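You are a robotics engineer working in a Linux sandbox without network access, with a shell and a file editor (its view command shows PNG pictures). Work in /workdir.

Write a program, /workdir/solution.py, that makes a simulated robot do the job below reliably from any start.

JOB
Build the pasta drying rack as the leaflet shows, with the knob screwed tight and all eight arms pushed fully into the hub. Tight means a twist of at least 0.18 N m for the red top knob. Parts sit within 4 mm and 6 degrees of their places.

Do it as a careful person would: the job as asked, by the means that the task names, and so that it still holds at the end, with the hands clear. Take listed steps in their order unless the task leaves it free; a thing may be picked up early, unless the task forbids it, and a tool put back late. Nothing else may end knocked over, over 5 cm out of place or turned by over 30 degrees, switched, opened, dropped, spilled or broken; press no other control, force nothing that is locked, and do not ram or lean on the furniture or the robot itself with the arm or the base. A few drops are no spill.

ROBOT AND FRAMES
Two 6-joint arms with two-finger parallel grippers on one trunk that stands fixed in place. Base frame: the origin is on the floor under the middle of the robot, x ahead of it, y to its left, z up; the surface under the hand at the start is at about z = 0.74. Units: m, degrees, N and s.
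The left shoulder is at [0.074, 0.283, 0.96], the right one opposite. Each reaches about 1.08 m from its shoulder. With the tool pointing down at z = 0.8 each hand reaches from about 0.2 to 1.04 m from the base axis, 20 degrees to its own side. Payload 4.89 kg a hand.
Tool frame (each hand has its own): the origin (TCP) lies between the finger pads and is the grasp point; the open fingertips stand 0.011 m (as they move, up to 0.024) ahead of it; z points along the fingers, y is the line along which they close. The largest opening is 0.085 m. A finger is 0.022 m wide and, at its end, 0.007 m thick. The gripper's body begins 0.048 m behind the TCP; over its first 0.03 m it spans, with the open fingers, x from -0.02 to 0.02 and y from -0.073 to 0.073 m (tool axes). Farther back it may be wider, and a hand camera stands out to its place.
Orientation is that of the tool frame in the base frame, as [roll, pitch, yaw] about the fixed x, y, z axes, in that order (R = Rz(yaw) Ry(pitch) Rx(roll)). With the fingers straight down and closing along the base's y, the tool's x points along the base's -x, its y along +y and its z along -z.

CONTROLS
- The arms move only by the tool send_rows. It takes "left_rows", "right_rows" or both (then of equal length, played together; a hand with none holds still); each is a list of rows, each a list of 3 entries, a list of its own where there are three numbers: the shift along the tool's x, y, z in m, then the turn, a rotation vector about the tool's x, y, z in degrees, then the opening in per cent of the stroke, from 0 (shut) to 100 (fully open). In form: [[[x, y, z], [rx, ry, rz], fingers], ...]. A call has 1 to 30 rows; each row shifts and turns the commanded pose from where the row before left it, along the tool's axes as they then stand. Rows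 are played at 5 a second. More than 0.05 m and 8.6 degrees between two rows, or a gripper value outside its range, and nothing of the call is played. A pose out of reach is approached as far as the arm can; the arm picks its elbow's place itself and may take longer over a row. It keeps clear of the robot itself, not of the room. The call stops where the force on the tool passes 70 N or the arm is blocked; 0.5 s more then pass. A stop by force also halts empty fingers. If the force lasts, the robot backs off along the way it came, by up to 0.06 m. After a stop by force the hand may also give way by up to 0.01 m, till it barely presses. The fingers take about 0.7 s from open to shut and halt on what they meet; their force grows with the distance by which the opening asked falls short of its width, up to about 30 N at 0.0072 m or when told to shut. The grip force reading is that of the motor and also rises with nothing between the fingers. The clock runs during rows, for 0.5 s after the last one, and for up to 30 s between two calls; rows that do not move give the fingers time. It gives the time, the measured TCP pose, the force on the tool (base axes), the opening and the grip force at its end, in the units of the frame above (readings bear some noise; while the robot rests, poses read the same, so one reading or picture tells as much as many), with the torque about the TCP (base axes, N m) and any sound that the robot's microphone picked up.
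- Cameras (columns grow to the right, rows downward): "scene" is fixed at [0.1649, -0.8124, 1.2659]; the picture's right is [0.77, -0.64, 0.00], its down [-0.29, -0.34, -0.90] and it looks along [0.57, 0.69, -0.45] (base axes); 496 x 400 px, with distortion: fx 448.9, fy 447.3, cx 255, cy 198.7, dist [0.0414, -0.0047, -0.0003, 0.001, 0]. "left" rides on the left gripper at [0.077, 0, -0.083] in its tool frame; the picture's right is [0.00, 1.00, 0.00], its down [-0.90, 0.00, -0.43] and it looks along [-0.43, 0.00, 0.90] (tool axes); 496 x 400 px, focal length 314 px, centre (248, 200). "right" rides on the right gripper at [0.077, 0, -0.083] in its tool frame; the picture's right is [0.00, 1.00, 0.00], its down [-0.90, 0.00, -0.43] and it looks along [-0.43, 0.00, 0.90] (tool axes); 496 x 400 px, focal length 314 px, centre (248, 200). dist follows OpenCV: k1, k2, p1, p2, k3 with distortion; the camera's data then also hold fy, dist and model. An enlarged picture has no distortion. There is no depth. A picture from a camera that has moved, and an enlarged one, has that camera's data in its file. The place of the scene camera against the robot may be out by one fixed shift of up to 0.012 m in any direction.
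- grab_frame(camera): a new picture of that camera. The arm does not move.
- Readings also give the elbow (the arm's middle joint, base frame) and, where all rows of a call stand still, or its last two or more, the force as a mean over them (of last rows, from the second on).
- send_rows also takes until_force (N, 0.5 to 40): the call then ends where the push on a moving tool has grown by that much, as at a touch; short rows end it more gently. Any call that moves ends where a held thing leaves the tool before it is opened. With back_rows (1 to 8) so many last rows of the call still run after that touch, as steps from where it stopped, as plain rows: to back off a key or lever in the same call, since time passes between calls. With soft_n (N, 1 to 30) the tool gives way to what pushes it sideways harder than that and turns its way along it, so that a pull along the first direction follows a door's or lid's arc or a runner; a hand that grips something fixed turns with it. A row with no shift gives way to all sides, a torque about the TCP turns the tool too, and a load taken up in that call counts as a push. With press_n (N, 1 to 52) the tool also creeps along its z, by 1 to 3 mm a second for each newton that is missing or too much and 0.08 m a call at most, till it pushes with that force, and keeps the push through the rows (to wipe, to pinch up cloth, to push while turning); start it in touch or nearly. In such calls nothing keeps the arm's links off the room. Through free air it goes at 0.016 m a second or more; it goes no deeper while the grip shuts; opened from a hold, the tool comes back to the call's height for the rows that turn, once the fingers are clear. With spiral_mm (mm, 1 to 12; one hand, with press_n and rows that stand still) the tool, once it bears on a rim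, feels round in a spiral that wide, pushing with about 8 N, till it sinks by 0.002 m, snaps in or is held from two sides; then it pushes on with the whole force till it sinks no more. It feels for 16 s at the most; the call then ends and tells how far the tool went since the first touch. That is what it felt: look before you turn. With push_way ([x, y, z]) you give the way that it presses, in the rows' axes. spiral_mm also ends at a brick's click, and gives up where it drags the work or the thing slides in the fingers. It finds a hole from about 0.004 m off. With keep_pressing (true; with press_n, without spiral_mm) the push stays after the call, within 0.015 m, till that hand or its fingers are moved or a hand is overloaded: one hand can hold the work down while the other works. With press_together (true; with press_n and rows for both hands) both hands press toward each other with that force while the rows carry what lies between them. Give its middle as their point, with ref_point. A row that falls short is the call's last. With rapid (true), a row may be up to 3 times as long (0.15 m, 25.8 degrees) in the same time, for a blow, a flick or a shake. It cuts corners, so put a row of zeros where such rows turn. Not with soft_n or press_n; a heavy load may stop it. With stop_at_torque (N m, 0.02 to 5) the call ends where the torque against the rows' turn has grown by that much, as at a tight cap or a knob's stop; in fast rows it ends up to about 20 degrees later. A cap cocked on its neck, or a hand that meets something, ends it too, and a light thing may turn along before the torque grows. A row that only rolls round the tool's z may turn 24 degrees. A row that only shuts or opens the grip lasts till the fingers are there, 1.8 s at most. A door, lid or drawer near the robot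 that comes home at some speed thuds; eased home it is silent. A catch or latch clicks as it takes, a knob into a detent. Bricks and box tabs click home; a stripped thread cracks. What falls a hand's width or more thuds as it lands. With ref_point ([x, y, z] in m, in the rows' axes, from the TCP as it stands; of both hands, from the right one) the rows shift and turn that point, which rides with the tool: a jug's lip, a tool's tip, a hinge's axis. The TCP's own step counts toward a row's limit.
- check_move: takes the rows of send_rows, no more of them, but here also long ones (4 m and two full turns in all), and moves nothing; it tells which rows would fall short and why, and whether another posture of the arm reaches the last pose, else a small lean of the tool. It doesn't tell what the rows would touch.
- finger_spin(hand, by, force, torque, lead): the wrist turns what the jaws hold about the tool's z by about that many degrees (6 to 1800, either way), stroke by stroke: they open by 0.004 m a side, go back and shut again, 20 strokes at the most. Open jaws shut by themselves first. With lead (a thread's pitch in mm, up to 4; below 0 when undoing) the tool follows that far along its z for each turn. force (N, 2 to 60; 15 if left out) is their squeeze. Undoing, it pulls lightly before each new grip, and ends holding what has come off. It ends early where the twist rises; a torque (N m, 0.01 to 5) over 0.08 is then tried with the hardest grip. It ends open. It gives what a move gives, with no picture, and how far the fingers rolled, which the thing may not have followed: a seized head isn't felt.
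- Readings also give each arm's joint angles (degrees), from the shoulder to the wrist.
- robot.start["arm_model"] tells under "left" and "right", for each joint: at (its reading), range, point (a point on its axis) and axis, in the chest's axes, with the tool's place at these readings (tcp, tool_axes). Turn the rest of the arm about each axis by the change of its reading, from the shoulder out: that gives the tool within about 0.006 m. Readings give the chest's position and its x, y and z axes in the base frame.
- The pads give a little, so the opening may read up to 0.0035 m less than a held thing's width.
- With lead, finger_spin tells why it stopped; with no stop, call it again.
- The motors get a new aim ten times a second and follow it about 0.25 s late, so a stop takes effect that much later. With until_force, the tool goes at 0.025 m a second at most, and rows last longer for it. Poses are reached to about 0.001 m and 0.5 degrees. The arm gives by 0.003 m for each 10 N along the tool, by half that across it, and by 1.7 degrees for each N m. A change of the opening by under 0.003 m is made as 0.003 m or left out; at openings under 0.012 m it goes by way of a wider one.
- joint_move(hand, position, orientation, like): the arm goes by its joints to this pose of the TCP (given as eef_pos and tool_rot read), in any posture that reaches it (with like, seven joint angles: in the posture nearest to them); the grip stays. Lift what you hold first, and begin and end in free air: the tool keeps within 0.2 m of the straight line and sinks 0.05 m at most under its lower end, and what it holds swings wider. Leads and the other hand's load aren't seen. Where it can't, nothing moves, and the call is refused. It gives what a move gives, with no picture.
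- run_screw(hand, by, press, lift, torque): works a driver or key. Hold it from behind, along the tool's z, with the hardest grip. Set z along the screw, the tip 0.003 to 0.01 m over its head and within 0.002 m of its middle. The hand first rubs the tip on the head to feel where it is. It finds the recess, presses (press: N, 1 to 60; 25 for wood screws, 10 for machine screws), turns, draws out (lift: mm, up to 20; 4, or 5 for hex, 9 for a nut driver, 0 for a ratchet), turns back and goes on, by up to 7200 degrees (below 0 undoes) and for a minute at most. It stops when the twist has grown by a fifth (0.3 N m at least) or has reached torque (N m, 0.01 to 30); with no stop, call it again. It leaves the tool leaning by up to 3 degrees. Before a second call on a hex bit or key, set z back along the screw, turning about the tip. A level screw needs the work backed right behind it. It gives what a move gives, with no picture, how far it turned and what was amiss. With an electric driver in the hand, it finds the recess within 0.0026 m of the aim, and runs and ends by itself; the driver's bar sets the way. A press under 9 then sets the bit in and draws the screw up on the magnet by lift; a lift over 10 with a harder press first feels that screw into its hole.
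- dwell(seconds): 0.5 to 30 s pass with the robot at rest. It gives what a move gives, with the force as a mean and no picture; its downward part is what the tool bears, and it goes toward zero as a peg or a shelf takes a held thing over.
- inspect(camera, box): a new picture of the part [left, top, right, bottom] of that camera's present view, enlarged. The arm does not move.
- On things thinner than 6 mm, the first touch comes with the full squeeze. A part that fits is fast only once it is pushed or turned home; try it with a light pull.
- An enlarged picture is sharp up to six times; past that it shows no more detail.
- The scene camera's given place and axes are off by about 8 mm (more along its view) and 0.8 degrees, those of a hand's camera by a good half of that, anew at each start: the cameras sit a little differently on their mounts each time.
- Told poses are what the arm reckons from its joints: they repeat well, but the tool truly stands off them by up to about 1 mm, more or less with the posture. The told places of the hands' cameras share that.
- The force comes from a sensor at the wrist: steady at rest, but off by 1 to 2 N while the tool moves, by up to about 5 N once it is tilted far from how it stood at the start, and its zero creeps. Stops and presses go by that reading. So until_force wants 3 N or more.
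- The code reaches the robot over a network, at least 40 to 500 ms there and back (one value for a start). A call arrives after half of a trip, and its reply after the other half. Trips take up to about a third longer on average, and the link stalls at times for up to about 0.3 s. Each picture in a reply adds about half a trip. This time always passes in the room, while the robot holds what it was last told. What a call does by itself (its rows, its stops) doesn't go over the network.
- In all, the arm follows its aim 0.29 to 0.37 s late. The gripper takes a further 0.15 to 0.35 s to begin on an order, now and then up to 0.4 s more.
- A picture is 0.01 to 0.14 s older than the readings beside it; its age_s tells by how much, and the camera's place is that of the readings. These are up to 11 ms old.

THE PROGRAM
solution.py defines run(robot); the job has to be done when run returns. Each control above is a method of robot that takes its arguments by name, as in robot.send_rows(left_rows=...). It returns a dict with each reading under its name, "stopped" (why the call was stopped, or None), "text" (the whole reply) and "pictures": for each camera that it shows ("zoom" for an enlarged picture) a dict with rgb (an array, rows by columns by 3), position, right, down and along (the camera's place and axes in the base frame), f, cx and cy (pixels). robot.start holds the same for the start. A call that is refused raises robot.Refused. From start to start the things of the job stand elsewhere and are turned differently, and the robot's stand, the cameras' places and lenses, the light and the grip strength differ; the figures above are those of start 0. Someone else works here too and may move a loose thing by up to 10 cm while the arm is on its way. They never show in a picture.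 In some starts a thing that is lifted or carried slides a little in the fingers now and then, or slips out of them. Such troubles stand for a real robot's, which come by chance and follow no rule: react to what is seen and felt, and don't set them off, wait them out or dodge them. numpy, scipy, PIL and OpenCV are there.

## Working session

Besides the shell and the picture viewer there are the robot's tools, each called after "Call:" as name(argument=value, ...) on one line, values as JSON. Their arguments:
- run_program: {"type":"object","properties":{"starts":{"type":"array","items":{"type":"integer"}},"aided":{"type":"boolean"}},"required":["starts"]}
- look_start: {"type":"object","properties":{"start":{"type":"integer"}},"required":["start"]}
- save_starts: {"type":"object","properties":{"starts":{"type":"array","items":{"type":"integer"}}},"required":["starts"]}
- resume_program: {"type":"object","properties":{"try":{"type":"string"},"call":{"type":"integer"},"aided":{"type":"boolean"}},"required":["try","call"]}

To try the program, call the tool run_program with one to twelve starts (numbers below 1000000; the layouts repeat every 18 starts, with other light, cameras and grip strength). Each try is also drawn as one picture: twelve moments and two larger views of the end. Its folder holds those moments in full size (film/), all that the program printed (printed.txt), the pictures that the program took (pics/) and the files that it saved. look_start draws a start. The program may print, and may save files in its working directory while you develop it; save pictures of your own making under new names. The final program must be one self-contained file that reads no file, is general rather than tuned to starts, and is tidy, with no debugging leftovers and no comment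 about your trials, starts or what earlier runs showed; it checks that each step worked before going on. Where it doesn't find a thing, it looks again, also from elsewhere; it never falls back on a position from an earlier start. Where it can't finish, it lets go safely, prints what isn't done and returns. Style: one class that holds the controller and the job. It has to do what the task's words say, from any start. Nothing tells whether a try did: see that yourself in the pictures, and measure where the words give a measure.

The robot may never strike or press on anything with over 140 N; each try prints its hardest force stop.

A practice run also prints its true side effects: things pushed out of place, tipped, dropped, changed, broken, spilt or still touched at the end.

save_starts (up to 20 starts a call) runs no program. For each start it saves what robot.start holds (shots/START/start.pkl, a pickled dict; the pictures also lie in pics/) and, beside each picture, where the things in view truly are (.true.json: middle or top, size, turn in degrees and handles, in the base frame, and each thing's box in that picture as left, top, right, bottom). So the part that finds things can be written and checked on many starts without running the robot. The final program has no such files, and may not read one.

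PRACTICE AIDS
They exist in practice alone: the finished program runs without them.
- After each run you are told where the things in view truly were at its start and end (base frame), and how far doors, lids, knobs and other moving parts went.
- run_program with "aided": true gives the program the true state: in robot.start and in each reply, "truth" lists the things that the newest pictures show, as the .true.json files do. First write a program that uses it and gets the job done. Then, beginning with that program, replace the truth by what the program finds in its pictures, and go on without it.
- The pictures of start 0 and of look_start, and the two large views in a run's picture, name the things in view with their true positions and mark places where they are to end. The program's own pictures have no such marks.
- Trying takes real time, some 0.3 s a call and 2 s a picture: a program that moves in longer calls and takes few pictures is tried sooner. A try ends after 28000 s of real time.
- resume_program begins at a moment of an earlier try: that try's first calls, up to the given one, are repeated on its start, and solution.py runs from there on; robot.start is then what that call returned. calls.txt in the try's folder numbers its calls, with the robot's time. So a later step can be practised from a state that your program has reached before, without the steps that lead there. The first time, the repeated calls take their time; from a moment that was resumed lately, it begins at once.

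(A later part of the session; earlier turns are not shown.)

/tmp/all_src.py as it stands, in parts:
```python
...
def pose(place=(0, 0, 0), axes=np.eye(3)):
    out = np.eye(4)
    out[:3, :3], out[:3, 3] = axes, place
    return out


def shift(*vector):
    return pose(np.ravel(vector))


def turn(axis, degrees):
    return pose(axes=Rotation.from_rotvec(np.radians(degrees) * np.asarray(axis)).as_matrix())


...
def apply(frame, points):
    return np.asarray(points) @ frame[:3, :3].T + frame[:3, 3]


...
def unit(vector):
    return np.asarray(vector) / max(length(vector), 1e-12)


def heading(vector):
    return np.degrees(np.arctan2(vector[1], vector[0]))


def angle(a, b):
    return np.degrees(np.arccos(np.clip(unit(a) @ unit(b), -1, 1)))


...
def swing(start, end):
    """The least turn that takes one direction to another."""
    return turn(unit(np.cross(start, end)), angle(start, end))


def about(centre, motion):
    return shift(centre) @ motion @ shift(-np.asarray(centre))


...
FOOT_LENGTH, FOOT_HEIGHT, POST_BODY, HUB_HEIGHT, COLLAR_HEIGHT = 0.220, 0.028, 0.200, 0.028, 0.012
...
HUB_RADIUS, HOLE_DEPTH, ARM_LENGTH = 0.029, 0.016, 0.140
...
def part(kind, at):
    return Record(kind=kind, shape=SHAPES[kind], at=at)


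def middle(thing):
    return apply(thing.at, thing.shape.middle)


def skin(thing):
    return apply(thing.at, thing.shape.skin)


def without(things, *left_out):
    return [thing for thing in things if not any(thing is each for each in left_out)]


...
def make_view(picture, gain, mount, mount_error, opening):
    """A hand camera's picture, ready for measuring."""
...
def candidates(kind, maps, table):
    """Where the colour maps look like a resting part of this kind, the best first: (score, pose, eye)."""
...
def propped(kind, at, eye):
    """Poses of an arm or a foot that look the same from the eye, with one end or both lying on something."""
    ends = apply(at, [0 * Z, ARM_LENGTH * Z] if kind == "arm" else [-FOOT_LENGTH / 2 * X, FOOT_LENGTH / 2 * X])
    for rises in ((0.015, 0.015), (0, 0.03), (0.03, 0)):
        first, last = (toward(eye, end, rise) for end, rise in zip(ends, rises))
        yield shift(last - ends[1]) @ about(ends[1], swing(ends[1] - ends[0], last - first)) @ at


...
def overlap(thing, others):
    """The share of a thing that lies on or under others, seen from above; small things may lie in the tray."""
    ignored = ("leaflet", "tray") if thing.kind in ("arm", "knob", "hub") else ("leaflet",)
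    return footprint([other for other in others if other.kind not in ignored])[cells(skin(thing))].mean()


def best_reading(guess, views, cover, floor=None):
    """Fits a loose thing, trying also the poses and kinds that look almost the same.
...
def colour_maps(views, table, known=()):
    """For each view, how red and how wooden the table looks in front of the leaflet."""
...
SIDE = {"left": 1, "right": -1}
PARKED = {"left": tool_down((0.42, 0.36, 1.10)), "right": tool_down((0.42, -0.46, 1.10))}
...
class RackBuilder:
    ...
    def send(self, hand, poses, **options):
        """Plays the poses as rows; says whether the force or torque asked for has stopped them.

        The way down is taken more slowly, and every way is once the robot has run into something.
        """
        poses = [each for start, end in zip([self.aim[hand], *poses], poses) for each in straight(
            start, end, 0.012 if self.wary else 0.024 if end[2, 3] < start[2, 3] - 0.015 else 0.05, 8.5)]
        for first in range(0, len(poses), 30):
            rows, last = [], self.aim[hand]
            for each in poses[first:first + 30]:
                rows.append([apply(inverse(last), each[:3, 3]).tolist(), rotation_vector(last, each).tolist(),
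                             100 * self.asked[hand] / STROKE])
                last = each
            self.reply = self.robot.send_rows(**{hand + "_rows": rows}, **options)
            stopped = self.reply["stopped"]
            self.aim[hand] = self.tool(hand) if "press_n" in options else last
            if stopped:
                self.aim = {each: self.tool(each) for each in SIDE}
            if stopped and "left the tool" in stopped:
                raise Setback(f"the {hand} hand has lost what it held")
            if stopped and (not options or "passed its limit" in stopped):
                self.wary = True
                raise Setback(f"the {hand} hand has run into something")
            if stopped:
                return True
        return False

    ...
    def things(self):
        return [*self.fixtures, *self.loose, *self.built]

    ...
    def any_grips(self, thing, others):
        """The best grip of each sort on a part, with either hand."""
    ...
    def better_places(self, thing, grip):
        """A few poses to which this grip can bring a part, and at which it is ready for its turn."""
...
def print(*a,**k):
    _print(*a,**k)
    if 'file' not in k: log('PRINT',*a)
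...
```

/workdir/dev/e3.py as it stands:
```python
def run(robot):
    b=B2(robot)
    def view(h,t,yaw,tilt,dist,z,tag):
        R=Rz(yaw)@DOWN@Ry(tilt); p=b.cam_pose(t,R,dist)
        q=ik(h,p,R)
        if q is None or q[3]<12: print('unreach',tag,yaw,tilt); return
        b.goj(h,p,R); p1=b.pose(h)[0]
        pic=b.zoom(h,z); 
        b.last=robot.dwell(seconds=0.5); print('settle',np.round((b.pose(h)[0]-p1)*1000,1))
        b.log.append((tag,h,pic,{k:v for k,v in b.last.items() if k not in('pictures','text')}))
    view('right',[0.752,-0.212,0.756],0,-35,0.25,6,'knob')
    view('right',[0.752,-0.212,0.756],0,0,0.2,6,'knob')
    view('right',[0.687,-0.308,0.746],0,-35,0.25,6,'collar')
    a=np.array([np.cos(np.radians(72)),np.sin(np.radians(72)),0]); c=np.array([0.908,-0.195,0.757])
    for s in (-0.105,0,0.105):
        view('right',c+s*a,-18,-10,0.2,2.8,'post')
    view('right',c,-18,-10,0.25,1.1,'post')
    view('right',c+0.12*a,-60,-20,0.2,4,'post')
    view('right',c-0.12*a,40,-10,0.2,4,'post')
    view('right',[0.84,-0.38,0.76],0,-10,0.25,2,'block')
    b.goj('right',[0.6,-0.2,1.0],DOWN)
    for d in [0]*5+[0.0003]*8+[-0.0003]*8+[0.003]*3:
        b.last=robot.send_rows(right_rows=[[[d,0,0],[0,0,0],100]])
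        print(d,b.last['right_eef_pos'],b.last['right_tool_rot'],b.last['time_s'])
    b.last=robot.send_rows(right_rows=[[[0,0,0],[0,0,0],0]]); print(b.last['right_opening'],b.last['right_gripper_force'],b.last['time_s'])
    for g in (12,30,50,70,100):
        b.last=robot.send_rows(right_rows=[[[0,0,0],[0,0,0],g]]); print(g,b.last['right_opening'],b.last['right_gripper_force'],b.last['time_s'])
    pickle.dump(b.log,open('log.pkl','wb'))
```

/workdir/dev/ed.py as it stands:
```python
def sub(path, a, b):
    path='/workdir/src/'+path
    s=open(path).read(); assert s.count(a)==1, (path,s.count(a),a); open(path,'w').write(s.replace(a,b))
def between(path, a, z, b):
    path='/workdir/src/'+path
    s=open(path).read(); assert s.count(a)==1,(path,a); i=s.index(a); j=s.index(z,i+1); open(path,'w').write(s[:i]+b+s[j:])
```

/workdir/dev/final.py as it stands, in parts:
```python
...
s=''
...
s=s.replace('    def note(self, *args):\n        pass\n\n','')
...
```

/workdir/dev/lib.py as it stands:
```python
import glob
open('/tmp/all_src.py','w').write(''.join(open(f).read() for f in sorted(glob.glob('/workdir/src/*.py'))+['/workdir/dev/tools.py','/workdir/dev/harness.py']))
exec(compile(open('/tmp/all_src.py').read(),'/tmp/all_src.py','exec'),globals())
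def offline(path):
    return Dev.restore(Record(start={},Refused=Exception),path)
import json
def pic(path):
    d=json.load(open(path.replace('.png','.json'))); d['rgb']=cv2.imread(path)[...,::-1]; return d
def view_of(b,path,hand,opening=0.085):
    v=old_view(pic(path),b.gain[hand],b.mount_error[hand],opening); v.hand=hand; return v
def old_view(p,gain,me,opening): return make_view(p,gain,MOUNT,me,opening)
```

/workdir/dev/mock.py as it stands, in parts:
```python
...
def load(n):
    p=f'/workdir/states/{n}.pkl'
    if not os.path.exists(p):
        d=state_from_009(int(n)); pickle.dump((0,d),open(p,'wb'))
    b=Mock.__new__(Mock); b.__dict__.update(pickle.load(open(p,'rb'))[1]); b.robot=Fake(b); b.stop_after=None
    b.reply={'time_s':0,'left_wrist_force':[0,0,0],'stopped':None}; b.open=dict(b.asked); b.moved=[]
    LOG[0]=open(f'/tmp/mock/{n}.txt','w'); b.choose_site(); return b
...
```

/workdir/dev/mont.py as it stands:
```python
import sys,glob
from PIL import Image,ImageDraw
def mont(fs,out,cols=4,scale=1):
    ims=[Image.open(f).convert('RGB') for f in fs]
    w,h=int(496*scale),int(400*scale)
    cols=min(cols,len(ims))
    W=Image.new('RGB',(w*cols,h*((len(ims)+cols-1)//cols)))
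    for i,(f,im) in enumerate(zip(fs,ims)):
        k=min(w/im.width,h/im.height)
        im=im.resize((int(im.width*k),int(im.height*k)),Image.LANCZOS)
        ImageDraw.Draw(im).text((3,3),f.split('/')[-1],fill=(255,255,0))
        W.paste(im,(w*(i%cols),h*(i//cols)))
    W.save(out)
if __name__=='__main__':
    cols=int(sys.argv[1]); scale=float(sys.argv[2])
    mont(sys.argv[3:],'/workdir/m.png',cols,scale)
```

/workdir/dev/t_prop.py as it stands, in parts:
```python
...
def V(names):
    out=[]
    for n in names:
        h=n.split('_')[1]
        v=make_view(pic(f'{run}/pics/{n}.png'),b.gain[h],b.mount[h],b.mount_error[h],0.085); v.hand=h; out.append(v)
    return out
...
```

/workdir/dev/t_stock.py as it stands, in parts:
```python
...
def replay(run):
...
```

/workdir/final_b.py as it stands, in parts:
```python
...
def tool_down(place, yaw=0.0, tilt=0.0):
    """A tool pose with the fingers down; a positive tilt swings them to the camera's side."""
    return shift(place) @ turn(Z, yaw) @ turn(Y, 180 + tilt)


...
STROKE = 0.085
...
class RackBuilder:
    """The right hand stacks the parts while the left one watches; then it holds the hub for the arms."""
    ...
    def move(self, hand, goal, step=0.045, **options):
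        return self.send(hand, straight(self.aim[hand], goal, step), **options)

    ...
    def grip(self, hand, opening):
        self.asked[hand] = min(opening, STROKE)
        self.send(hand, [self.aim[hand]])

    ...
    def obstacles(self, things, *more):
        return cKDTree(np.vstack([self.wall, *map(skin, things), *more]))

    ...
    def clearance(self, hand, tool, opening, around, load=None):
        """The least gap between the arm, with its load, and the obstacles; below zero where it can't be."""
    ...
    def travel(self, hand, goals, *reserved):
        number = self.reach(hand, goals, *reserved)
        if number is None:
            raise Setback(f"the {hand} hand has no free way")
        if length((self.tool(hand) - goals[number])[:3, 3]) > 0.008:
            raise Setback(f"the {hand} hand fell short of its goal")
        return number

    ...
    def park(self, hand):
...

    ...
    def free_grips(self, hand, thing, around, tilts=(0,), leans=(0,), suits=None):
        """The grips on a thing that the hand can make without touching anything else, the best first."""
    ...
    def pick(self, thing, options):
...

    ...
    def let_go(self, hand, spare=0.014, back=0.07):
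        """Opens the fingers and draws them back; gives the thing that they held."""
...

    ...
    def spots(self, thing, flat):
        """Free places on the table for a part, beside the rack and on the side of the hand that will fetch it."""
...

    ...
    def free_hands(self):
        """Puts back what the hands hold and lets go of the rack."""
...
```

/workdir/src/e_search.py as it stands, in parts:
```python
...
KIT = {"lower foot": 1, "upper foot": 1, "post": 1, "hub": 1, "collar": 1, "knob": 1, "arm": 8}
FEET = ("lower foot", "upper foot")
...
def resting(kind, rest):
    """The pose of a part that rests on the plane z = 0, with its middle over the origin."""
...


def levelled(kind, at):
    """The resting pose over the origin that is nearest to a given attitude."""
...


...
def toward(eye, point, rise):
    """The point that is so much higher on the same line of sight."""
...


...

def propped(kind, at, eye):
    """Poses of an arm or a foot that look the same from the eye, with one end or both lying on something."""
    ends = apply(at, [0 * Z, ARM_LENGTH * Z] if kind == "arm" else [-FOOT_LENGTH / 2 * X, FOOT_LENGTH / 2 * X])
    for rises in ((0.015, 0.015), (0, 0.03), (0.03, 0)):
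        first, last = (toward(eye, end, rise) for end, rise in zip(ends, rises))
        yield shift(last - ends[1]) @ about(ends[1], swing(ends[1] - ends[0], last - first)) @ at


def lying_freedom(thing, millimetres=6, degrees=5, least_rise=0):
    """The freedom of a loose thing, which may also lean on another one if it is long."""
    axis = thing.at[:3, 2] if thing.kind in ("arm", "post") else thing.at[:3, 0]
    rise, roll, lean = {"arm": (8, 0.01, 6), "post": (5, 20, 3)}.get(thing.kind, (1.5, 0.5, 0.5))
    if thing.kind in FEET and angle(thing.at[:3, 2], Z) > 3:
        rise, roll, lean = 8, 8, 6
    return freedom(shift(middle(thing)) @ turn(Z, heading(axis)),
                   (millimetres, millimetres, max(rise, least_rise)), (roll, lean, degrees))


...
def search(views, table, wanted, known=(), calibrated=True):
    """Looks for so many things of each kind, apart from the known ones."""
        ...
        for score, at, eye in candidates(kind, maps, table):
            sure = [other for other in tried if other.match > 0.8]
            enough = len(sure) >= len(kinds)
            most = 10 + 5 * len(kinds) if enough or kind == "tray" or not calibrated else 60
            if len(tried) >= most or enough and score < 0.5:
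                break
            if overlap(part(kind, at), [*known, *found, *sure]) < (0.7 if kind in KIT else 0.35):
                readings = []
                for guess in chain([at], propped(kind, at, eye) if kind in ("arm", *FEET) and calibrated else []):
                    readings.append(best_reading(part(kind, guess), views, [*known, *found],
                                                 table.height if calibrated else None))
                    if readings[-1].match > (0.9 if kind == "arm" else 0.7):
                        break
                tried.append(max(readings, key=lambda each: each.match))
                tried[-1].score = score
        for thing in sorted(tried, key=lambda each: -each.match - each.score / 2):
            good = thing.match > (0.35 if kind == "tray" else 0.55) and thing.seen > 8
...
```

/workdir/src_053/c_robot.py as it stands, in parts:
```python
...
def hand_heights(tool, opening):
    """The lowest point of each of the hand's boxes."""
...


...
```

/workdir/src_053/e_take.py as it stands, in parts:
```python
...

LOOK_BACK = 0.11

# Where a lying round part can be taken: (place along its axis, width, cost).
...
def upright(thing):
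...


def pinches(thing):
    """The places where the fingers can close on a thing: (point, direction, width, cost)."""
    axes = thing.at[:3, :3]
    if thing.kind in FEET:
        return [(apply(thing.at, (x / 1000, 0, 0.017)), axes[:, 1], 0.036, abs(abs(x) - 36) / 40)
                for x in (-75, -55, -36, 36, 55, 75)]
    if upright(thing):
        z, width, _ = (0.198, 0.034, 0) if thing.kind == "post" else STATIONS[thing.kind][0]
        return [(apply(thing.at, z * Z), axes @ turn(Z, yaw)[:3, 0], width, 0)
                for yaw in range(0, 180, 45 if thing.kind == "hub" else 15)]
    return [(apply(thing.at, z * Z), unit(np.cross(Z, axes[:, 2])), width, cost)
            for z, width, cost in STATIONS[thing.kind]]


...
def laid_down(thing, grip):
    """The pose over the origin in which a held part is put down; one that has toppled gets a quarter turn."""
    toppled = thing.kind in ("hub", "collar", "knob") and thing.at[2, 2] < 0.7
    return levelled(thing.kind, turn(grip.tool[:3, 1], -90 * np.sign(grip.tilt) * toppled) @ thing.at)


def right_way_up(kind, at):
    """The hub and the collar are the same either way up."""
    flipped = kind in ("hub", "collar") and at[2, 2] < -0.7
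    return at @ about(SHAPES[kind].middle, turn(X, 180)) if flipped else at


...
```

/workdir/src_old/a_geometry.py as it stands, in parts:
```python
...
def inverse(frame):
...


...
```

```bash
cd /workdir && cat > dev/t_arm.py <<'EOF'
import sys,pickle; sys.path.insert(0,'/workdir/dev')
from lib import *
d=pickle.load(open('/tmp/stock_053_start84.pkl','rb'))
leaf=[t for t in d['fixtures'] if t.kind=='leaflet']
maps=colour_maps(d['views'],d['table'],leaf)
found=[t for t in d['fixtures'][1:]+d['loose'] if t.kind not in('arm','collar')]
tried=[]
for n,(score,at,eye) in enumerate(candidates('arm',maps,d['table'])):
    sure=[o for o in tried if o.match>0.8]
    if len(tried)>=60 or score<0.4: break
    o=overlap(part('arm',at),[*found,*sure])
    if o<0.7:
        rs=[]
        for g in chain([at],propped('arm',at,eye)):
            rs.append(best_reading(part('arm',g),d['views'],found,d['table'].height))
            if rs[-1].match>0.9: break
        tried.append(max(rs,key=lambda r:r.match))
        print(n,round(score,2),middle(part('arm',at)).round(3),round(heading(at[:3,2])),'ov',round(o,2),[round(float(r.match),2) for r in rs],middle(tried[-1]).round(3))
EOF
python3 dev/t_arm.py | head -40; ls runs/059_start93/pics/*.png | sed 's/.*\///' | tr '\n' ' ' | cut -c1-900; ls runs/059_start93/film; sed -n 82,175p runs/059_start93/calls.txt | tr '\n' ';' | sed 's/send_rows/sr/g; s/ s / /g'
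```

```text
0 0.84 [0.84  0.243 0.746] -80 ov 0.0 [0.98] [0.841 0.243 0.747]
2 0.8 [0.788 0.476 0.746] 110 ov 0.0 [1.0] [0.788 0.473 0.747]
3 0.79 [0.701 0.106 0.746] 175 ov 0.0 [0.97] [0.702 0.105 0.747]
4 0.77 [0.601 0.285 0.746] -100 ov 0.0 [0.99] [0.601 0.284 0.746]
7 0.75 [0.613 0.434 0.746] -20 ov 0.0 [0.96] [0.612 0.434 0.746]
11 0.74 [0.724 0.178 0.746] 180 ov 0.0 [0.47, 0.95] [0.725 0.187 0.761]
12 0.73 [0.724 0.178 0.746] 180 ov 0.32 [0.35, 0.95] [0.725 0.187 0.761]
18 0.64 [0.728 0.179 0.746] 180 ov 0.45 [0.95] [0.725 0.187 0.761]
19 0.63 [0.736 0.179 0.746] 180 ov 0.46 [0.23, 0.95] [0.725 0.187 0.761]
20 0.62 [0.727 0.35  0.746] 180 ov 0.0 [0.94] [0.724 0.348 0.761]
21 0.62 [0.724 0.354 0.746] 180 ov 0.67 [0.94] [0.724 0.348 0.761]
22 0.61 [0.736 0.283 0.746] 180 ov 0.0 [0.96] [0.725 0.283 0.761]
27 0.59 [0.727 0.359 0.746] 180 ov 0.3 [0.94] [0.724 0.348 0.761]
28 0.58 [0.728 0.279 0.746] 180 ov 0.6 [0.96] [0.725 0.283 0.761]
29 0.58 [0.727 0.292 0.746] 180 ov 0.67 [0.96] [0.725 0.283 0.761]
32 0.52 [0.728 0.355 0.746] 180 ov 0.66 [0.94] [0.724 0.348 0.761]
35 0.47 [0.782 0.178 0.746] 0 ov 0.31 [0.49, 0.41, 0.4, 0.6] [0.787 0.185 0.756]
37 0.44 [0.782 0.179 0.746] 0 ov 0.34 [0.59, 0.38, 0.28, 0.6] [0.787 0.185 0.756]
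38 0.44 [0.591 0.011 0.746] 170 ov 0.65 [0.08, 0.18, 0.17, 0.13] [0.596 0.005 0.76 ]
39 0.41 [0.577 0.015 0.746] 170 ov 0.55 [0.06, 0.24, 0.1, 0.17] [0.578 0.033 0.767]
40 0.41 [0.567 0.452 0.746] 155 ov 0.53 [0.41, 0.41, 0.41, 0.44] [0.571 0.447 0.746]
104_left.png 105_right.png 108_left.png 110_left.png 113_left.png 115_left.png 117_left.png 120_left.png 123_right.png 125_right.png 128_right.png 130_right.png 132_right.png 134_right.png 139_left.png 141_left.png 143_left.png 145_left.png 149_right.png 151_right.png 153_right.png 155_right.png 158_zoom.png 161_zoom.png 169_left.png 171_left.png 174_right.png 176_right.png 180_left.png 182_left.png 184_left.png 186_left.png 190_right.png 192_right.png 194_right.png 196_right.png 200_zoom.png 203_zoom.png 214_zoom.png 217_zoom.png 227_zoom.png 230_left.png 232_left.png 235_right.png 237_right.png 241_left.png 243_left.png 245_left.png 247_left.png 250_right.png 252_right.png 254_right.png 257_right.png 260_zoom.png 263_zoom.png 270_left.png 272_left.png 275_right.png 277_right.png 281_left.png 283_left.png 285_left.png 287_left.png 290_right.png 292_right.png 294_right.png 296_right.png 
00_166s.png
01_196s.png
02_240s.png
03_285s.png
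04_334s.png
05_394s.png
06_481s.png
07_540s.png
08_648s.png
09_721s.png
10_886s.png
11_966s.png
82 166.8 grab_frame;83 166.9 grab_frame;84 168.1 dwell;85 170.5 sr;86 170.6 grab_frame;87 173.0 sr;88 173.4 grab_frame;89 185.1 sr;90 185.2 grab_frame;91 189.1 sr;92 189.2 grab_frame;93 192.4 sr;94 192.5 grab_frame;95 196.2 sr;96 196.3 grab_frame;97 201.0 sr;98 203.4 sr;99 203.5 grab_frame;100 205.9 sr;101 206.0 grab_frame;102 214.4 sr;103 214.5 grab_frame;104 218.6 sr;105 218.7 grab_frame;106 221.8 sr;107 221.8 grab_frame;108 225.7 sr;109 225.8 grab_frame;110 237.1 sr;111 240.1 sr;112 240.2 grab_frame;113 243.3 sr;114 243.4 grab_frame;115 246.1 sr;116 246.2 grab_frame;117 248.2 sr;118 248.3 grab_frame;119 251.8 sr;120 254.8 sr;121 254.9 grab_frame;122 258.0 sr;123 258.1 grab_frame;124 260.8 sr;125 260.9 grab_frame;126 263.7 sr;127 263.8 grab_frame;128 284.9 sr;129 285.0 inspect;130 286.7 sr;131 289.1 sr;132 289.2 inspect;133 291.5 sr;134 292.8 sr;135 293.8 sr;136 294.9 sr;137 299.2 sr;138 301.6 sr;139 301.7 grab_frame;140 304.1 sr;141 304.2 grab_frame;142 307.5 sr;143 309.9 sr;144 310.0 grab_frame;145 312.5 sr;146 312.6 grab_frame;147 334.4 sr;148 337.4 sr;149 337.5 grab_frame;150 340.6 sr;151 340.8 grab_frame;152 343.4 sr;153 343.6 grab_frame;154 345.6 sr;155 345.7 grab_frame;156 349.2 sr;157 352.2 sr;158 352.3 grab_frame;159 355.4 sr;160 355.4 grab_frame;161 358.1 sr;162 358.2 grab_frame;163 361.1 sr;164 361.2 grab_frame;165 394.4 sr;166 399.8 sr;167 399.9 inspect;168 401.6 sr;169 403.9 sr;170 404.0 inspect;171 405.7 sr;172 407.1 sr;173 409.7 sr;174 410.9 sr;175 413.5 sr;
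```

View /workdir/runs/059_start93/film.png

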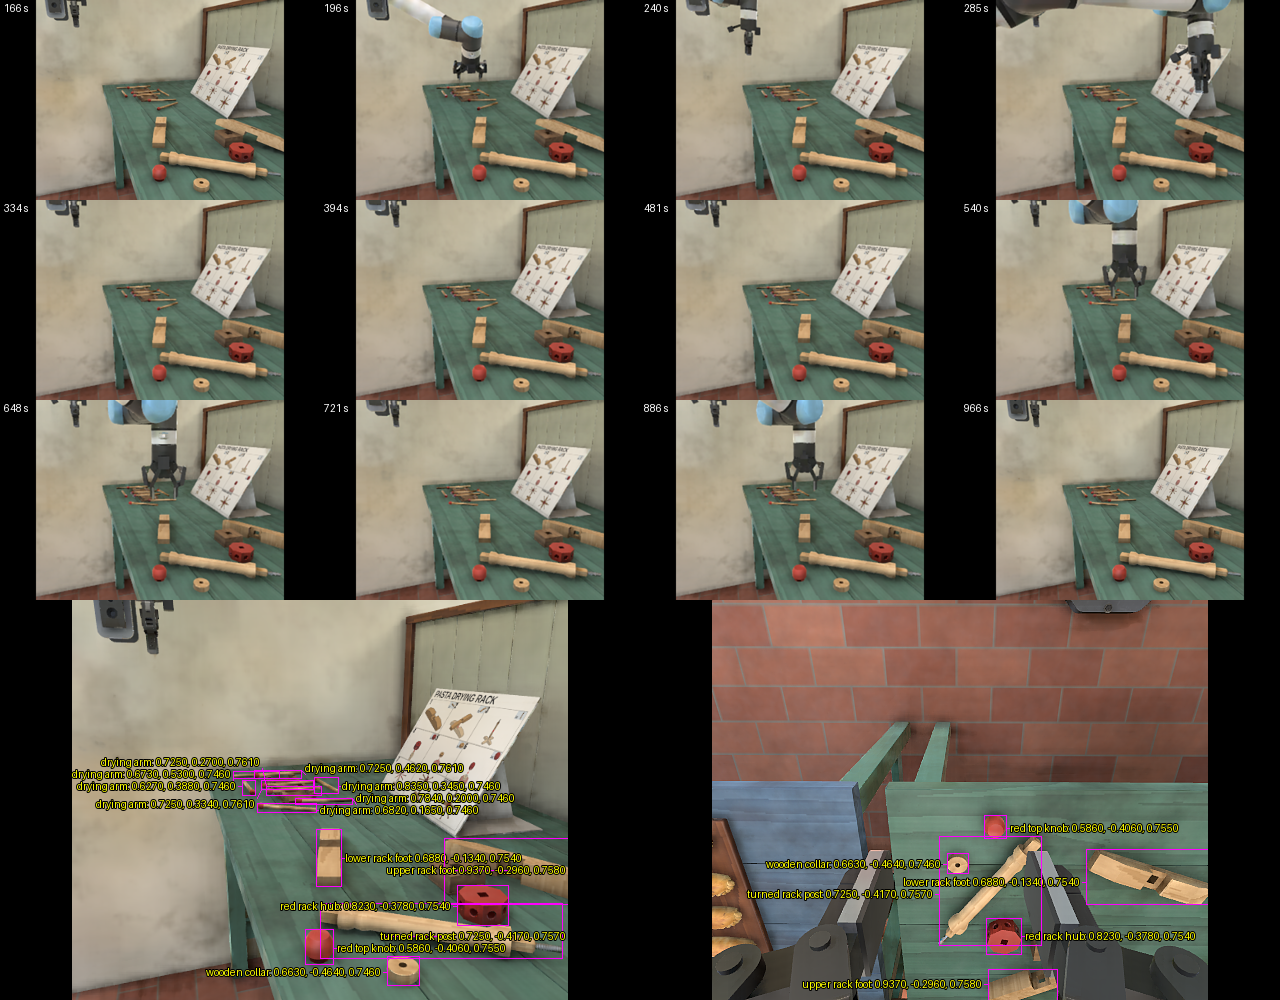

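```bash
cd /workdir && cat > dev/t_arm.py <<'EOF'
import sys,pickle; sys.path.insert(0,'/workdir/dev')
import t_stock, lib
from t_stock import *
orig=lib.search
def spy(views,table,wanted,known=(),calibrated=True):
    f=orig(views,table,wanted,known,calibrated)
    if calibrated: print('search',len(views),wanted,[(t.kind,middle(t).round(3).tolist(),round(float(t.match),2),t.seen) for t in f if t.kind=='arm'],[t.kind for t in f if t.kind!='arm'])
    return f
lib.search=spy
b=replay('/workdir/runs/053_start84')
print(b.fixtures[0].at[:3,3],b.table.height, len(b.loose))
EOF
python3 dev/t_arm.py; python3 dev/mont.py 4 1 runs/059_start93/pics/{158_zoom,161_zoom,176_right,192_right,200_zoom,203_zoom,260_zoom,263_zoom}.png
```

```text
search 4 {'lower foot': 1, 'upper foot': 1, 'post': 1, 'hub': 1, 'collar': 1, 'knob': 1, 'arm': 8, 'tray': 1, 'block': 1} [('arm', [0.702, 0.105, 0.747], 0.99, 197), ('arm', [0.601, 0.284, 0.746], 1.0, 134), ('arm', [0.612, 0.434, 0.747], 1.0, 139), ('arm', [0.789, 0.473, 0.747], 1.0, 104), ('arm', [0.724, 0.347, 0.762], 0.98, 131), ('arm', [0.724, 0.283, 0.761], 0.99, 127), ('arm', [0.724, 0.187, 0.762], 0.92, 153)] ['tray', 'post', 'lower foot', 'upper foot', 'hub', 'block', 'knob', 'collar']
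search 4 {'lower foot': 1, 'upper foot': 1, 'post': 1, 'hub': 1, 'collar': 1, 'knob': 1, 'arm': 8, 'tray': 1, 'block': 1} [('arm', [0.702, 0.105, 0.747], 0.99, 197), ('arm', [0.601, 0.284, 0.746], 1.0, 134), ('arm', [0.612, 0.434, 0.747], 1.0, 139), ('arm', [0.789, 0.473, 0.747], 1.0, 104), ('arm', [0.724, 0.347, 0.762], 0.98, 131), ('arm', [0.724, 0.283, 0.761], 0.99, 127), ('arm', [0.724, 0.187, 0.762], 0.92, 153)] ['tray', 'post', 'lower foot', 'upper foot', 'hub', 'block', 'knob', 'collar']
[0.9376     0.0790314  0.73938507] 0.7393850716953687 13
```

View /workdir/m.png

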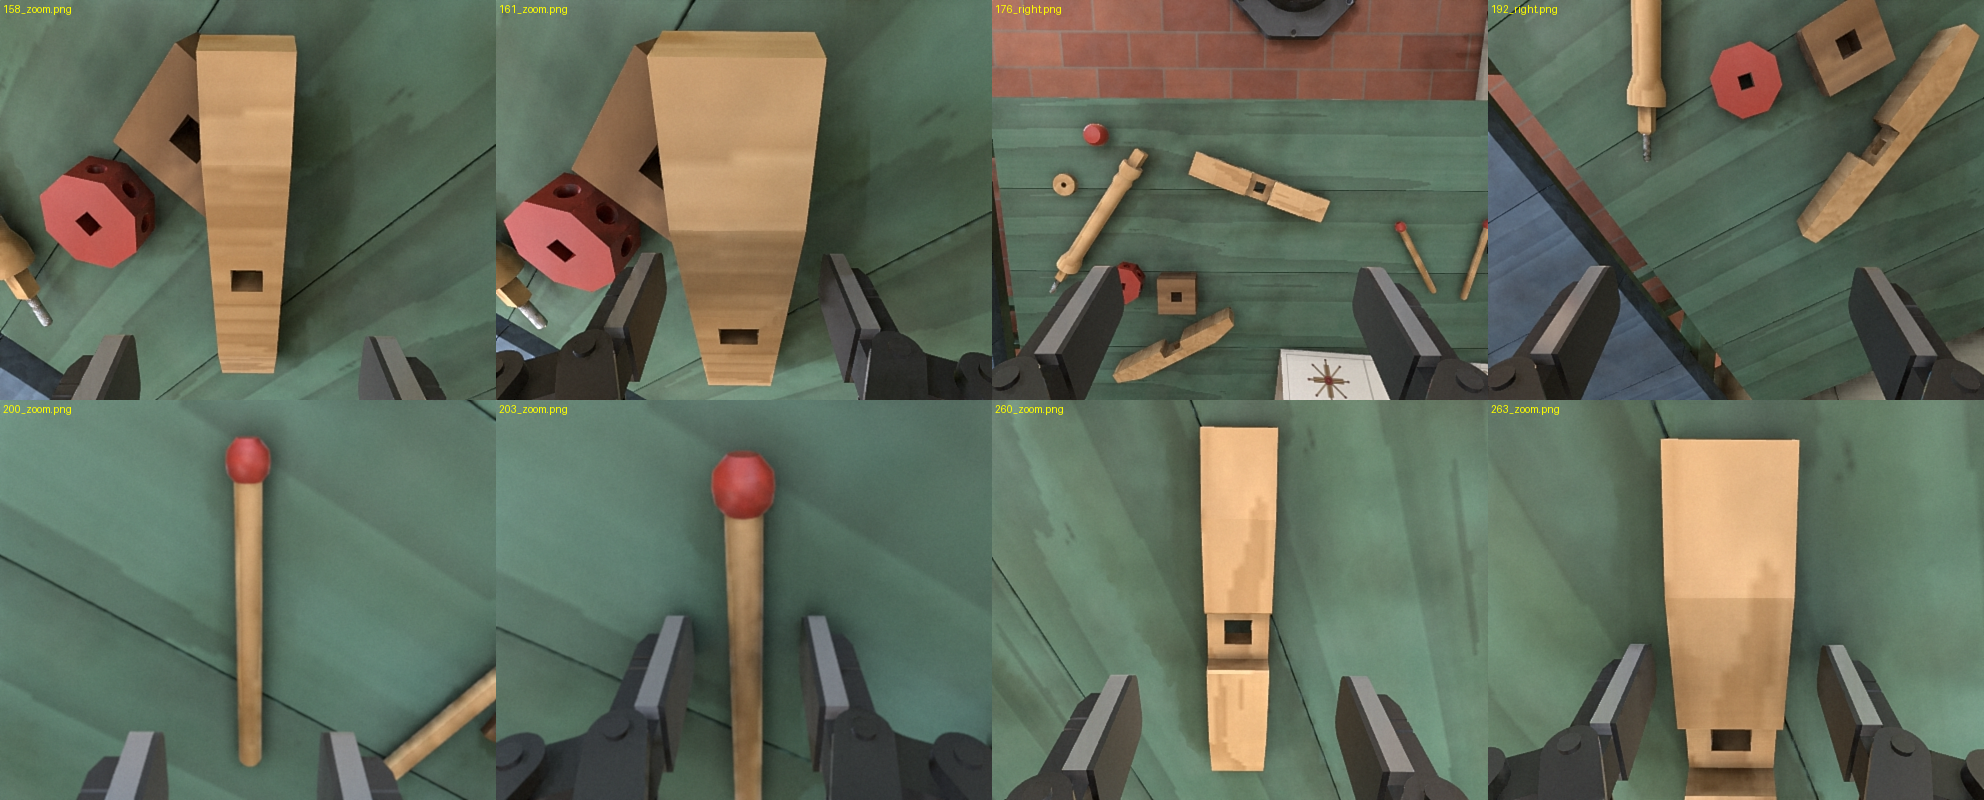

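```bash
cd /workdir && python3 - <<'EOF'
exec(open('dev/ed.py').read())
between('e_search.py','def propped(kind, at, eye):','def lying_freedom','''def fallen(kind, at, eye):
    """Other poses of an arm or a foot that look alike from the eye: lying on something, or on its side."""
    ends = apply(at, [0 * Z, ARM_LENGTH * Z] if kind == "arm" else [-FOOT_LENGTH / 2 * X, FOOT_LENGTH / 2 * X])
    for rises in ((0.015, 0.015), (0, 0.03), (0.03, 0)):
        first, last = (toward(eye, end, rise) for end, rise in zip(ends, rises))
        yield shift(last - ends[1]) @ about(ends[1], swing(ends[1] - ends[0], last - first)) @ at
    if kind in FEET:
        yield from (at @ resting(kind, turn(X, roll)) for roll in (90, -90))


''')
sub('e_search.py','propped(kind, at, eye) if','fallen(kind, at, eye) if')
sub('e_take.py','''    if thing.kind in FEET:
        return [(apply(thing.at, (x / 1000, 0, 0.017)), axes[:, 1], 0.036, abs(abs(x) - 36) / 40)
                for x in (-75, -55, -36, 36, 55, 75)]
''','''    if thing.kind in FEET and upright(thing):
        return [(apply(thing.at, (x / 1000, 0, 0.017)), axes[:, 1], 0.036, abs(abs(x) - 36) / 40)
                for x in (-75, -55, -36, 36, 55, 75)]
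    if thing.kind in FEET:
        return [(middle(thing) + x / 1000 * axes[:, 0] + 0.014 * Z, axes[:, 2], FOOT_HEIGHT, abs(abs(x) - 36) / 40)
                for x in (-55, -36, 36, 55)]
''')
sub('e_take.py','''    """The pose over the origin in which a held part is put down; one that has toppled gets a quarter turn."""
''','''    """The pose over the origin in which a held part is put down; one that has toppled gets a quarter turn.

    A foot that lay on its side is set on its edge, rolled so far that it tips over into its place.
    """
    if thing.kind in FEET and not upright(thing):
        flat = levelled(thing.kind, thing.at)[:3, :3]
        return resting(thing.kind, turn(unit(np.cross(flat[:, 2], Z)), FOOT_ROLL) @ pose(axes=flat))
''')
sub('e_take.py','''    """The hub and the collar are the same either way up."""
''','''    """The pose that a part is taken to have once let go; the hub and the collar are the same either way up."""
    if kind in FEET and 0.7 < at[2, 2] < 0.9:
        edge = min(skin(part(kind, at)), key=lambda point: point[2])
        return about(edge, swing(at[:3, 2], Z)) @ at
''')
sub('e_take.py','LOOK_BACK = 0.11\n','LOOK_BACK, FOOT_ROLL = 0.11, 52\n')
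EOF
cat > dev/t_side.py <<'EOF'
import sys,pickle; sys.path.insert(0,'/workdir/dev')
from t_stock import *
import glob as G
run='/workdir/runs/059_start93'
os.makedirs('/tmp/r59/pics',exist_ok=True)
for f in G.glob(run+'/pics/1[0-3]*'):
    n=os.path.basename(f); k=int(n[:3])
    if k<=134: os.system(f'cp {f} /tmp/r59/pics/{"000"+n[3:] if k in (104,105) else n}')
b=replay('/tmp/r59')
def V(names):
    out=[]
    for n in names:
        h=n.split('_')[1]
        v=make_view(pic(f'{run}/pics/{n}.png'),b.gain[h],b.mount[h],b.mount_error[h],0.085); v.hand=h; out.append(v)
    return out
leaf=[t for t in b.fixtures if t.kind=='leaflet']
views=V(['169_left','171_left','174_right','176_right'])
found=search(views,b.table,dict(KIT,tray=1,block=1),leaf)
print(len(found),[(t.kind,middle(t).round(3).tolist(),round(float(t.match),2),round(float(angle(t.at[:3,2],Z)),1)) for t in found if 'foot' in t.kind or t.kind=='block'])
b.loose=[t for t in found if t.kind in KIT]; b.fixtures=leaf+[t for t in found if t.kind not in KIT]
b.aim=dict(PARKED); b.held=dict.fromkeys(SIDE); b.reply={'left_opening':.085,'right_opening':.085}
foot=[t for t in b.loose if t.kind=='upper foot'][0]
t0=time.time()
for g in b.any_grips(foot,without(b.things(),foot)):
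    P=b.better_places(foot,g); print(g.hand,g.tilt,g.lean,round(g.cost,2),g.point.round(3),[(middle(part(foot.kind,p)).round(3).tolist(),round(heading(p[:3,0])),np.round(hand_heights(p@inverse(foot.at)@g.tool,g.width+.01)-b.table.height,3).tolist()) for p in P[:1]],round(time.time()-t0))
    if P: print('   falls to',middle(part(foot.kind,right_way_up(foot.kind,P[0]))).round(3),right_way_up(foot.kind,P[0])[:3,2].round(2))
EOF
python3 dev/t_side.py; grep -n "def hand_heights" -A14 src/c_robot.py
```

```text
16 [('lower foot', [0.664, -0.159, 0.756], 0.93, 0.2), ('upper foot', [0.936, -0.295, 0.757], 0.89, 91.9), ('block', [0.839, -0.29, 0.77], 0.89, 0.2)]
right 0 0 0.16 [ 0.919 -0.264  0.772] [([0.88, -0.104, 0.761], 99, [0.004, 0.007, 0.014, 0.012, 0.058, 0.075])] 0
   falls to [ 0.868 -0.106  0.754] [0. 0. 1.]
right -20 0 0.65 [ 0.953 -0.327  0.771] [([0.88, -0.104, 0.761], 99, [0.003, 0.007, 0.011, 0.007, 0.048, 0.052])] 0
   falls to [ 0.868 -0.106  0.754] [0. 0. 1.]
right 20 0 0.78 [ 0.919 -0.264  0.772] [([0.88, -0.104, 0.761], 99, [0.004, 0.007, 0.011, 0.007, 0.045, 0.08])] 1
   falls to [ 0.868 -0.106  0.754] [0. 0. 1.]
right -33 0 0.98 [ 0.953 -0.327  0.771] [] 1
right 35 0 1.16 [ 0.919 -0.264  0.772] [] 1
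right 57 0 1.73 [ 0.953 -0.327  0.771] [] 1
88:def hand_heights(tool, opening):
89-    """The lowest point of each of the hand's boxes."""
90-    boxes, up = hand_boxes(opening), tool[2, :3]
91-    return tool[2, 3] + (boxes[..., ::2] * up[::2]).min(1).sum(1) - boxes[:, 1, 1] * abs(up[1])
92-
93-
94-def hand_gaps(tool, opening, points):
95-    """The distance of each point from the hand."""
96-    local = apply(inverse(tool), points)
97-    local[:, 1] = abs(local[:, 1])
98-    boxes = hand_boxes(opening)[:, :, None]
99-    beyond = np.maximum(boxes[:, 0] - local, local - boxes[:, 1])
100-    return (length(np.maximum(beyond, 0)) + np.minimum(beyond.max(2), 0)).min(0)
101-
102-
```

```bash
cd /workdir && cat > dev/fresh.py <<'EOF'


_run = run
class Fresh:
    def __init__(s, robot):
        s._r = robot; pics = {}
        for h in SIDE:
            r = robot.grab_frame(camera=h); pics[h] = r["pictures"][h]
        s.start = dict(robot.dwell(seconds=0.5), pictures=pics)
    def __getattr__(s, name): return getattr(s._r, name)
def run(robot): _run(Fresh(robot))
EOF
python3 dev/final.py && cp solution.py final_b.py && cat dev/fresh.py >> solution.py
```

```text
2021 lines; long: []
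unused: ['__init__']
attrs: []
classes ['RackBuilder'] False False
```

Call:
resume_program(try="059_start93", call=137)

```text
start 93: the program ran to its end; ended at 1098 s after 280 calls; force stops 0; side effects: pr cross on the floor; picture: runs/060_start93/film.png
truly, at the start (base frame, m): lower rack foot middle [0.619, 0.044, 0.754], turned 70.0 degrees; upper rack foot middle [0.722, -0.158, 0.754], turned 78.0 degrees; turned rack post middle [0.881, -0.138, 0.757], turned 55.0 degrees; red rack hub middle [0.823, -0.378, 0.754], turned -12.0 degrees; wooden collar middle [0.855, -0.049, 0.746], turned -28.0 degrees; drying arm middle [0.725, 0.462, 0.761], turned 180.0 degrees; drying arm middle [0.781, 0.101, 0.746], turned -149.0 degrees; drying arm middle [0.835, 0.345, 0.746], turned 97.0 degrees; drying arm middle [0.784, 0.2, 0.746], turned 170.0 degrees; drying arm middle [0.725, 0.334, 0.761], turned 180.0 degrees; drying arm middle [0.673, 0.53, 0.746], turned -8.0 degrees; drying arm middle [0.725, 0.27, 0.761], turned 180.0 degrees; drying arm middle [0.627, 0.388, 0.746], turned -89.0 degrees; red top knob middle [0.586, -0.406, 0.755], turned 170.0 degrees
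truly, at the end (base frame, m): lower rack foot middle [0.691, -0.14, 0.754], turned 69.0 degrees; turned rack post middle [0.725, -0.417, 0.757], turned 55.0 degrees; red rack hub middle [0.823, -0.378, 0.754], turned -12.0 degrees; wooden collar middle [0.663, -0.464, 0.746], turned -28.0 degrees; drying arm middle [0.725, 0.462, 0.761], turned 180.0 degrees; drying arm middle [0.663, 0.186, 0.746], turned 131.0 degrees; drying arm middle [0.835, 0.345, 0.746], turned 97.0 degrees; drying arm middle [0.784, 0.2, 0.746], turned 170.0 degrees; drying arm middle [0.725, 0.334, 0.761], turned 180.0 degrees; drying arm middle [0.673, 0.53, 0.746], turned -8.0 degrees; drying arm middle [0.725, 0.27, 0.761], turned 180.0 degrees; drying arm middle [0.627, 0.388, 0.746], turned -89.0 degrees; red top knob middle [0.586, -0.406, 0.755], turned 170.0 degrees
Setback: no upper foot is to be seen.
Setback: no upper foot is to be seen.
Setback: no upper foot is to be seen.
Setback: no upper foot is to be seen.
Setback: no upper foot is to be seen.
Setback: the right hand has lost what it held.
Not done: lay down the lower foot, fit the upper foot, fit the post, fit the hub, fit the collar, fit the knob, tighten the knob, push in arm 1, push in arm 2, push in arm 3, push in arm 4, push in arm 5, push in arm 6, push in arm 7, push in arm 8, look the rack over.
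```

```bash
cd /workdir && ls runs/060_start93/pics/*.png | sed 's/.*\///' | tr '\n' ' ' | cut -c1-700; echo; sed -n 138,200p runs/060_start93/calls.txt | tr '\n' ';' | sed 's/send_rows/sr/g; s/ s / /g'
```

```text
168_left.png 169_right.png 173_left.png 175_left.png 178_left.png 180_left.png 182_left.png 184_left.png 188_right.png 190_right.png 192_right.png 194_right.png 197_right.png 199_right.png 203_left.png 205_left.png 207_left.png 209_left.png 212_right.png 215_right.png 218_right.png 220_right.png 223_zoom.png 226_zoom.png 235_zoom.png 239_zoom.png 248_zoom.png 251_left.png 253_left.png 257_right.png 259_right.png 263_left.png 265_left.png 267_left.png 269_left.png 272_right.png 274_right.png 276_right.png 278_right.png 281_zoom.png 284_zoom.png 293_zoom.png 296_left.png 298_left.png 301_right.png 304_right.png 307_left.png 309_left.png 312_left.png 314_left.png 317_right.png 319_right.png 321

138 299.4 grab_frame;139 299.5 grab_frame;140 300.7 dwell;141 303.1 sr;142 303.2 grab_frame;143 305.6 sr;144 305.7 grab_frame;145 318.2 sr;146 318.3 grab_frame;147 322.2 sr;148 322.3 grab_frame;149 325.5 sr;150 325.6 grab_frame;151 329.3 sr;152 329.4 grab_frame;153 333.9 sr;154 336.3 sr;155 336.4 grab_frame;156 338.9 sr;157 339.0 grab_frame;158 347.7 sr;159 347.8 grab_frame;160 351.9 sr;161 351.9 grab_frame;162 355.0 sr;163 355.1 grab_frame;164 358.9 sr;165 359.1 grab_frame;166 389.9 sr;167 393.0 sr;168 393.1 grab_frame;169 396.1 sr;170 396.2 grab_frame;171 398.9 sr;172 399.0 grab_frame;173 401.1 sr;174 401.2 grab_frame;175 404.7 sr;176 407.7 sr;177 407.8 grab_frame;178 410.9 sr;179 411.0 grab_frame;180 413.7 sr;181 414.7 sr;182 414.8 grab_frame;183 417.6 sr;184 417.7 grab_frame;185 451.0 sr;186 451.1 inspect;187 452.8 sr;188 455.1 sr;189 455.2 inspect;190 456.9 sr;191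 458.3 sr;192 461.7 sr;193 462.9 sr;194 465.5 sr;195 466.8 sr;196 468.0 sr;197 473.0 sr;198 473.1 inspect;199 474.8 sr;200 477.2 sr;
```

View /workdir/runs/060_start93/film.png

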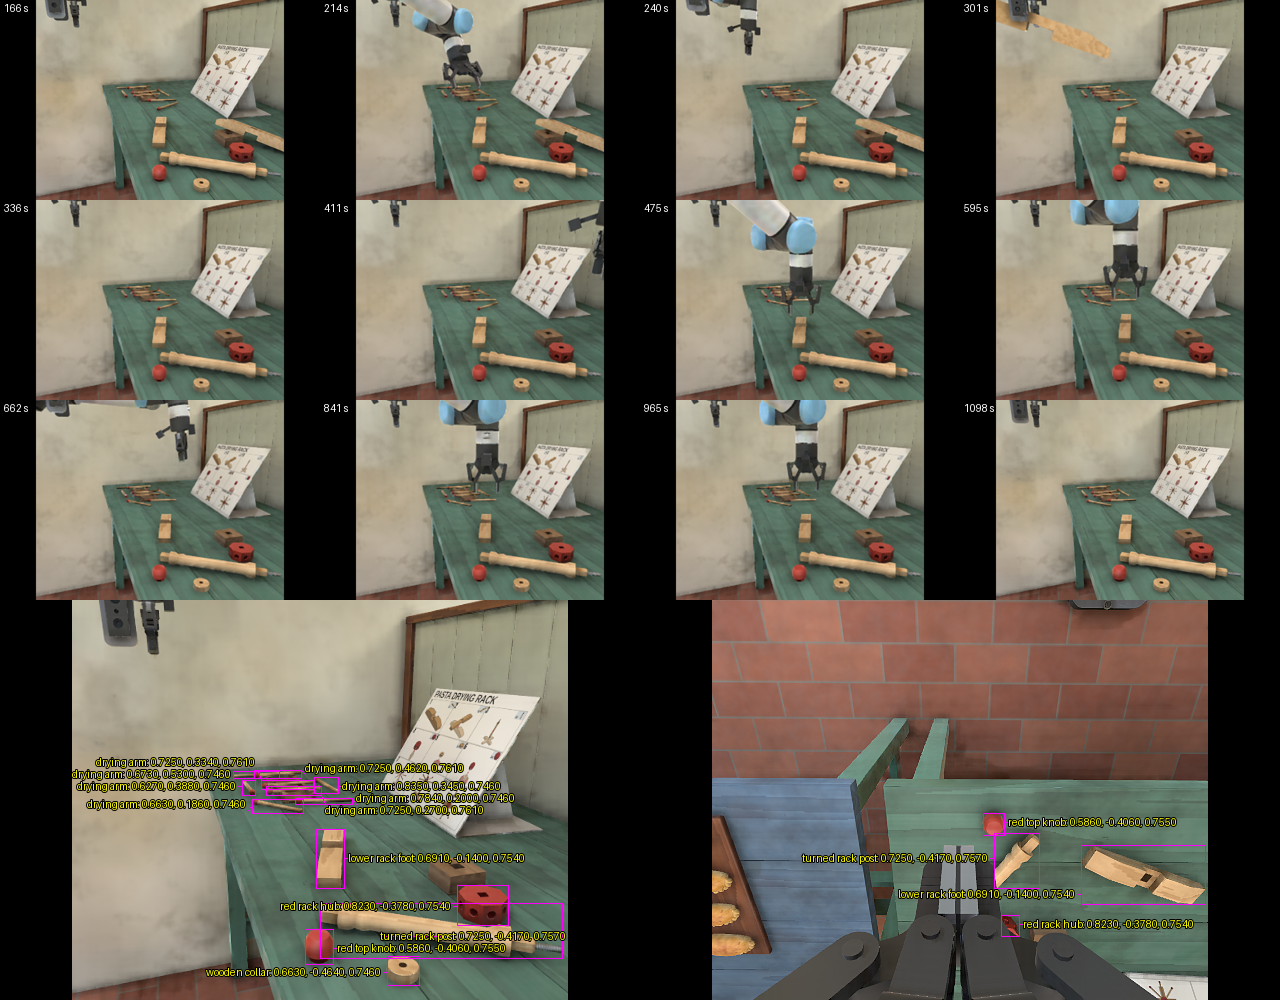

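```bash
cd /workdir && cp final_b.py solution.py && cat dev/fresh.py >> solution.py && cat >> solution.py <<'EOF'


def run(robot):
    b = RackBuilder(robot); b.take_stock()
    for kind, roll in (("upper foot", 75), ("lower foot", -75)):
        try:
            foot = [t for t in b.loose if t.kind == kind][0]
            grips_ = b.free_grips("right", foot, b.obstacles(without(b.things(), foot)))
            b.park("left"); b.pick(foot, grips_)
            held = b.held["right"]
            flat = resting(kind, turn(foot.at[:3, 0], roll) @ pose(axes=foot.at[:3, :3]))
            tools = [at @ inverse(held.at) for at in b.spots(foot, flat)[:150]]
            tools = [shift((b.table.height + 0.008 - hand_heights(t, 0.06).min()) * Z) @ t for t in tools]
            around = b.obstacles(b.things())
            tools = [t for t in tools if all(b.clearance("right", u, 0.06, around) > 0.004 for u in (t, t @ shift(-0.07 * Z), shift(0.055 * Z) @ t))]
            t = tools[b.travel("right", [shift(0.055 * Z) @ t for t in tools])]
            b.move("right", t, step=0.01)
            th = b.let_go("right", spare=0.01); b.loose.append(th)
            b.move("right", shift(0.06 * Z) @ b.aim["right"])
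        except Exception as e:
            print("setup:", kind, repr(e)); b.free_hands()
    b.park("right"); b.asked["right"] = STROKE; b.grip("right", STROKE)
    b.move("right", tool_down((0.54, -0.16, 1.07)))
    take_stock = RackBuilder.take_stock
    def told(self):
        take_stock(self); print("stock", [(t.kind, middle(t).round(3).tolist(), round(float(angle(t.at[:3, 2], Z)))) for t in self.loose if t.kind in FEET])
    RackBuilder.take_stock = told
    _run(Fresh(robot))
EOF
```

```text
(no output)
```

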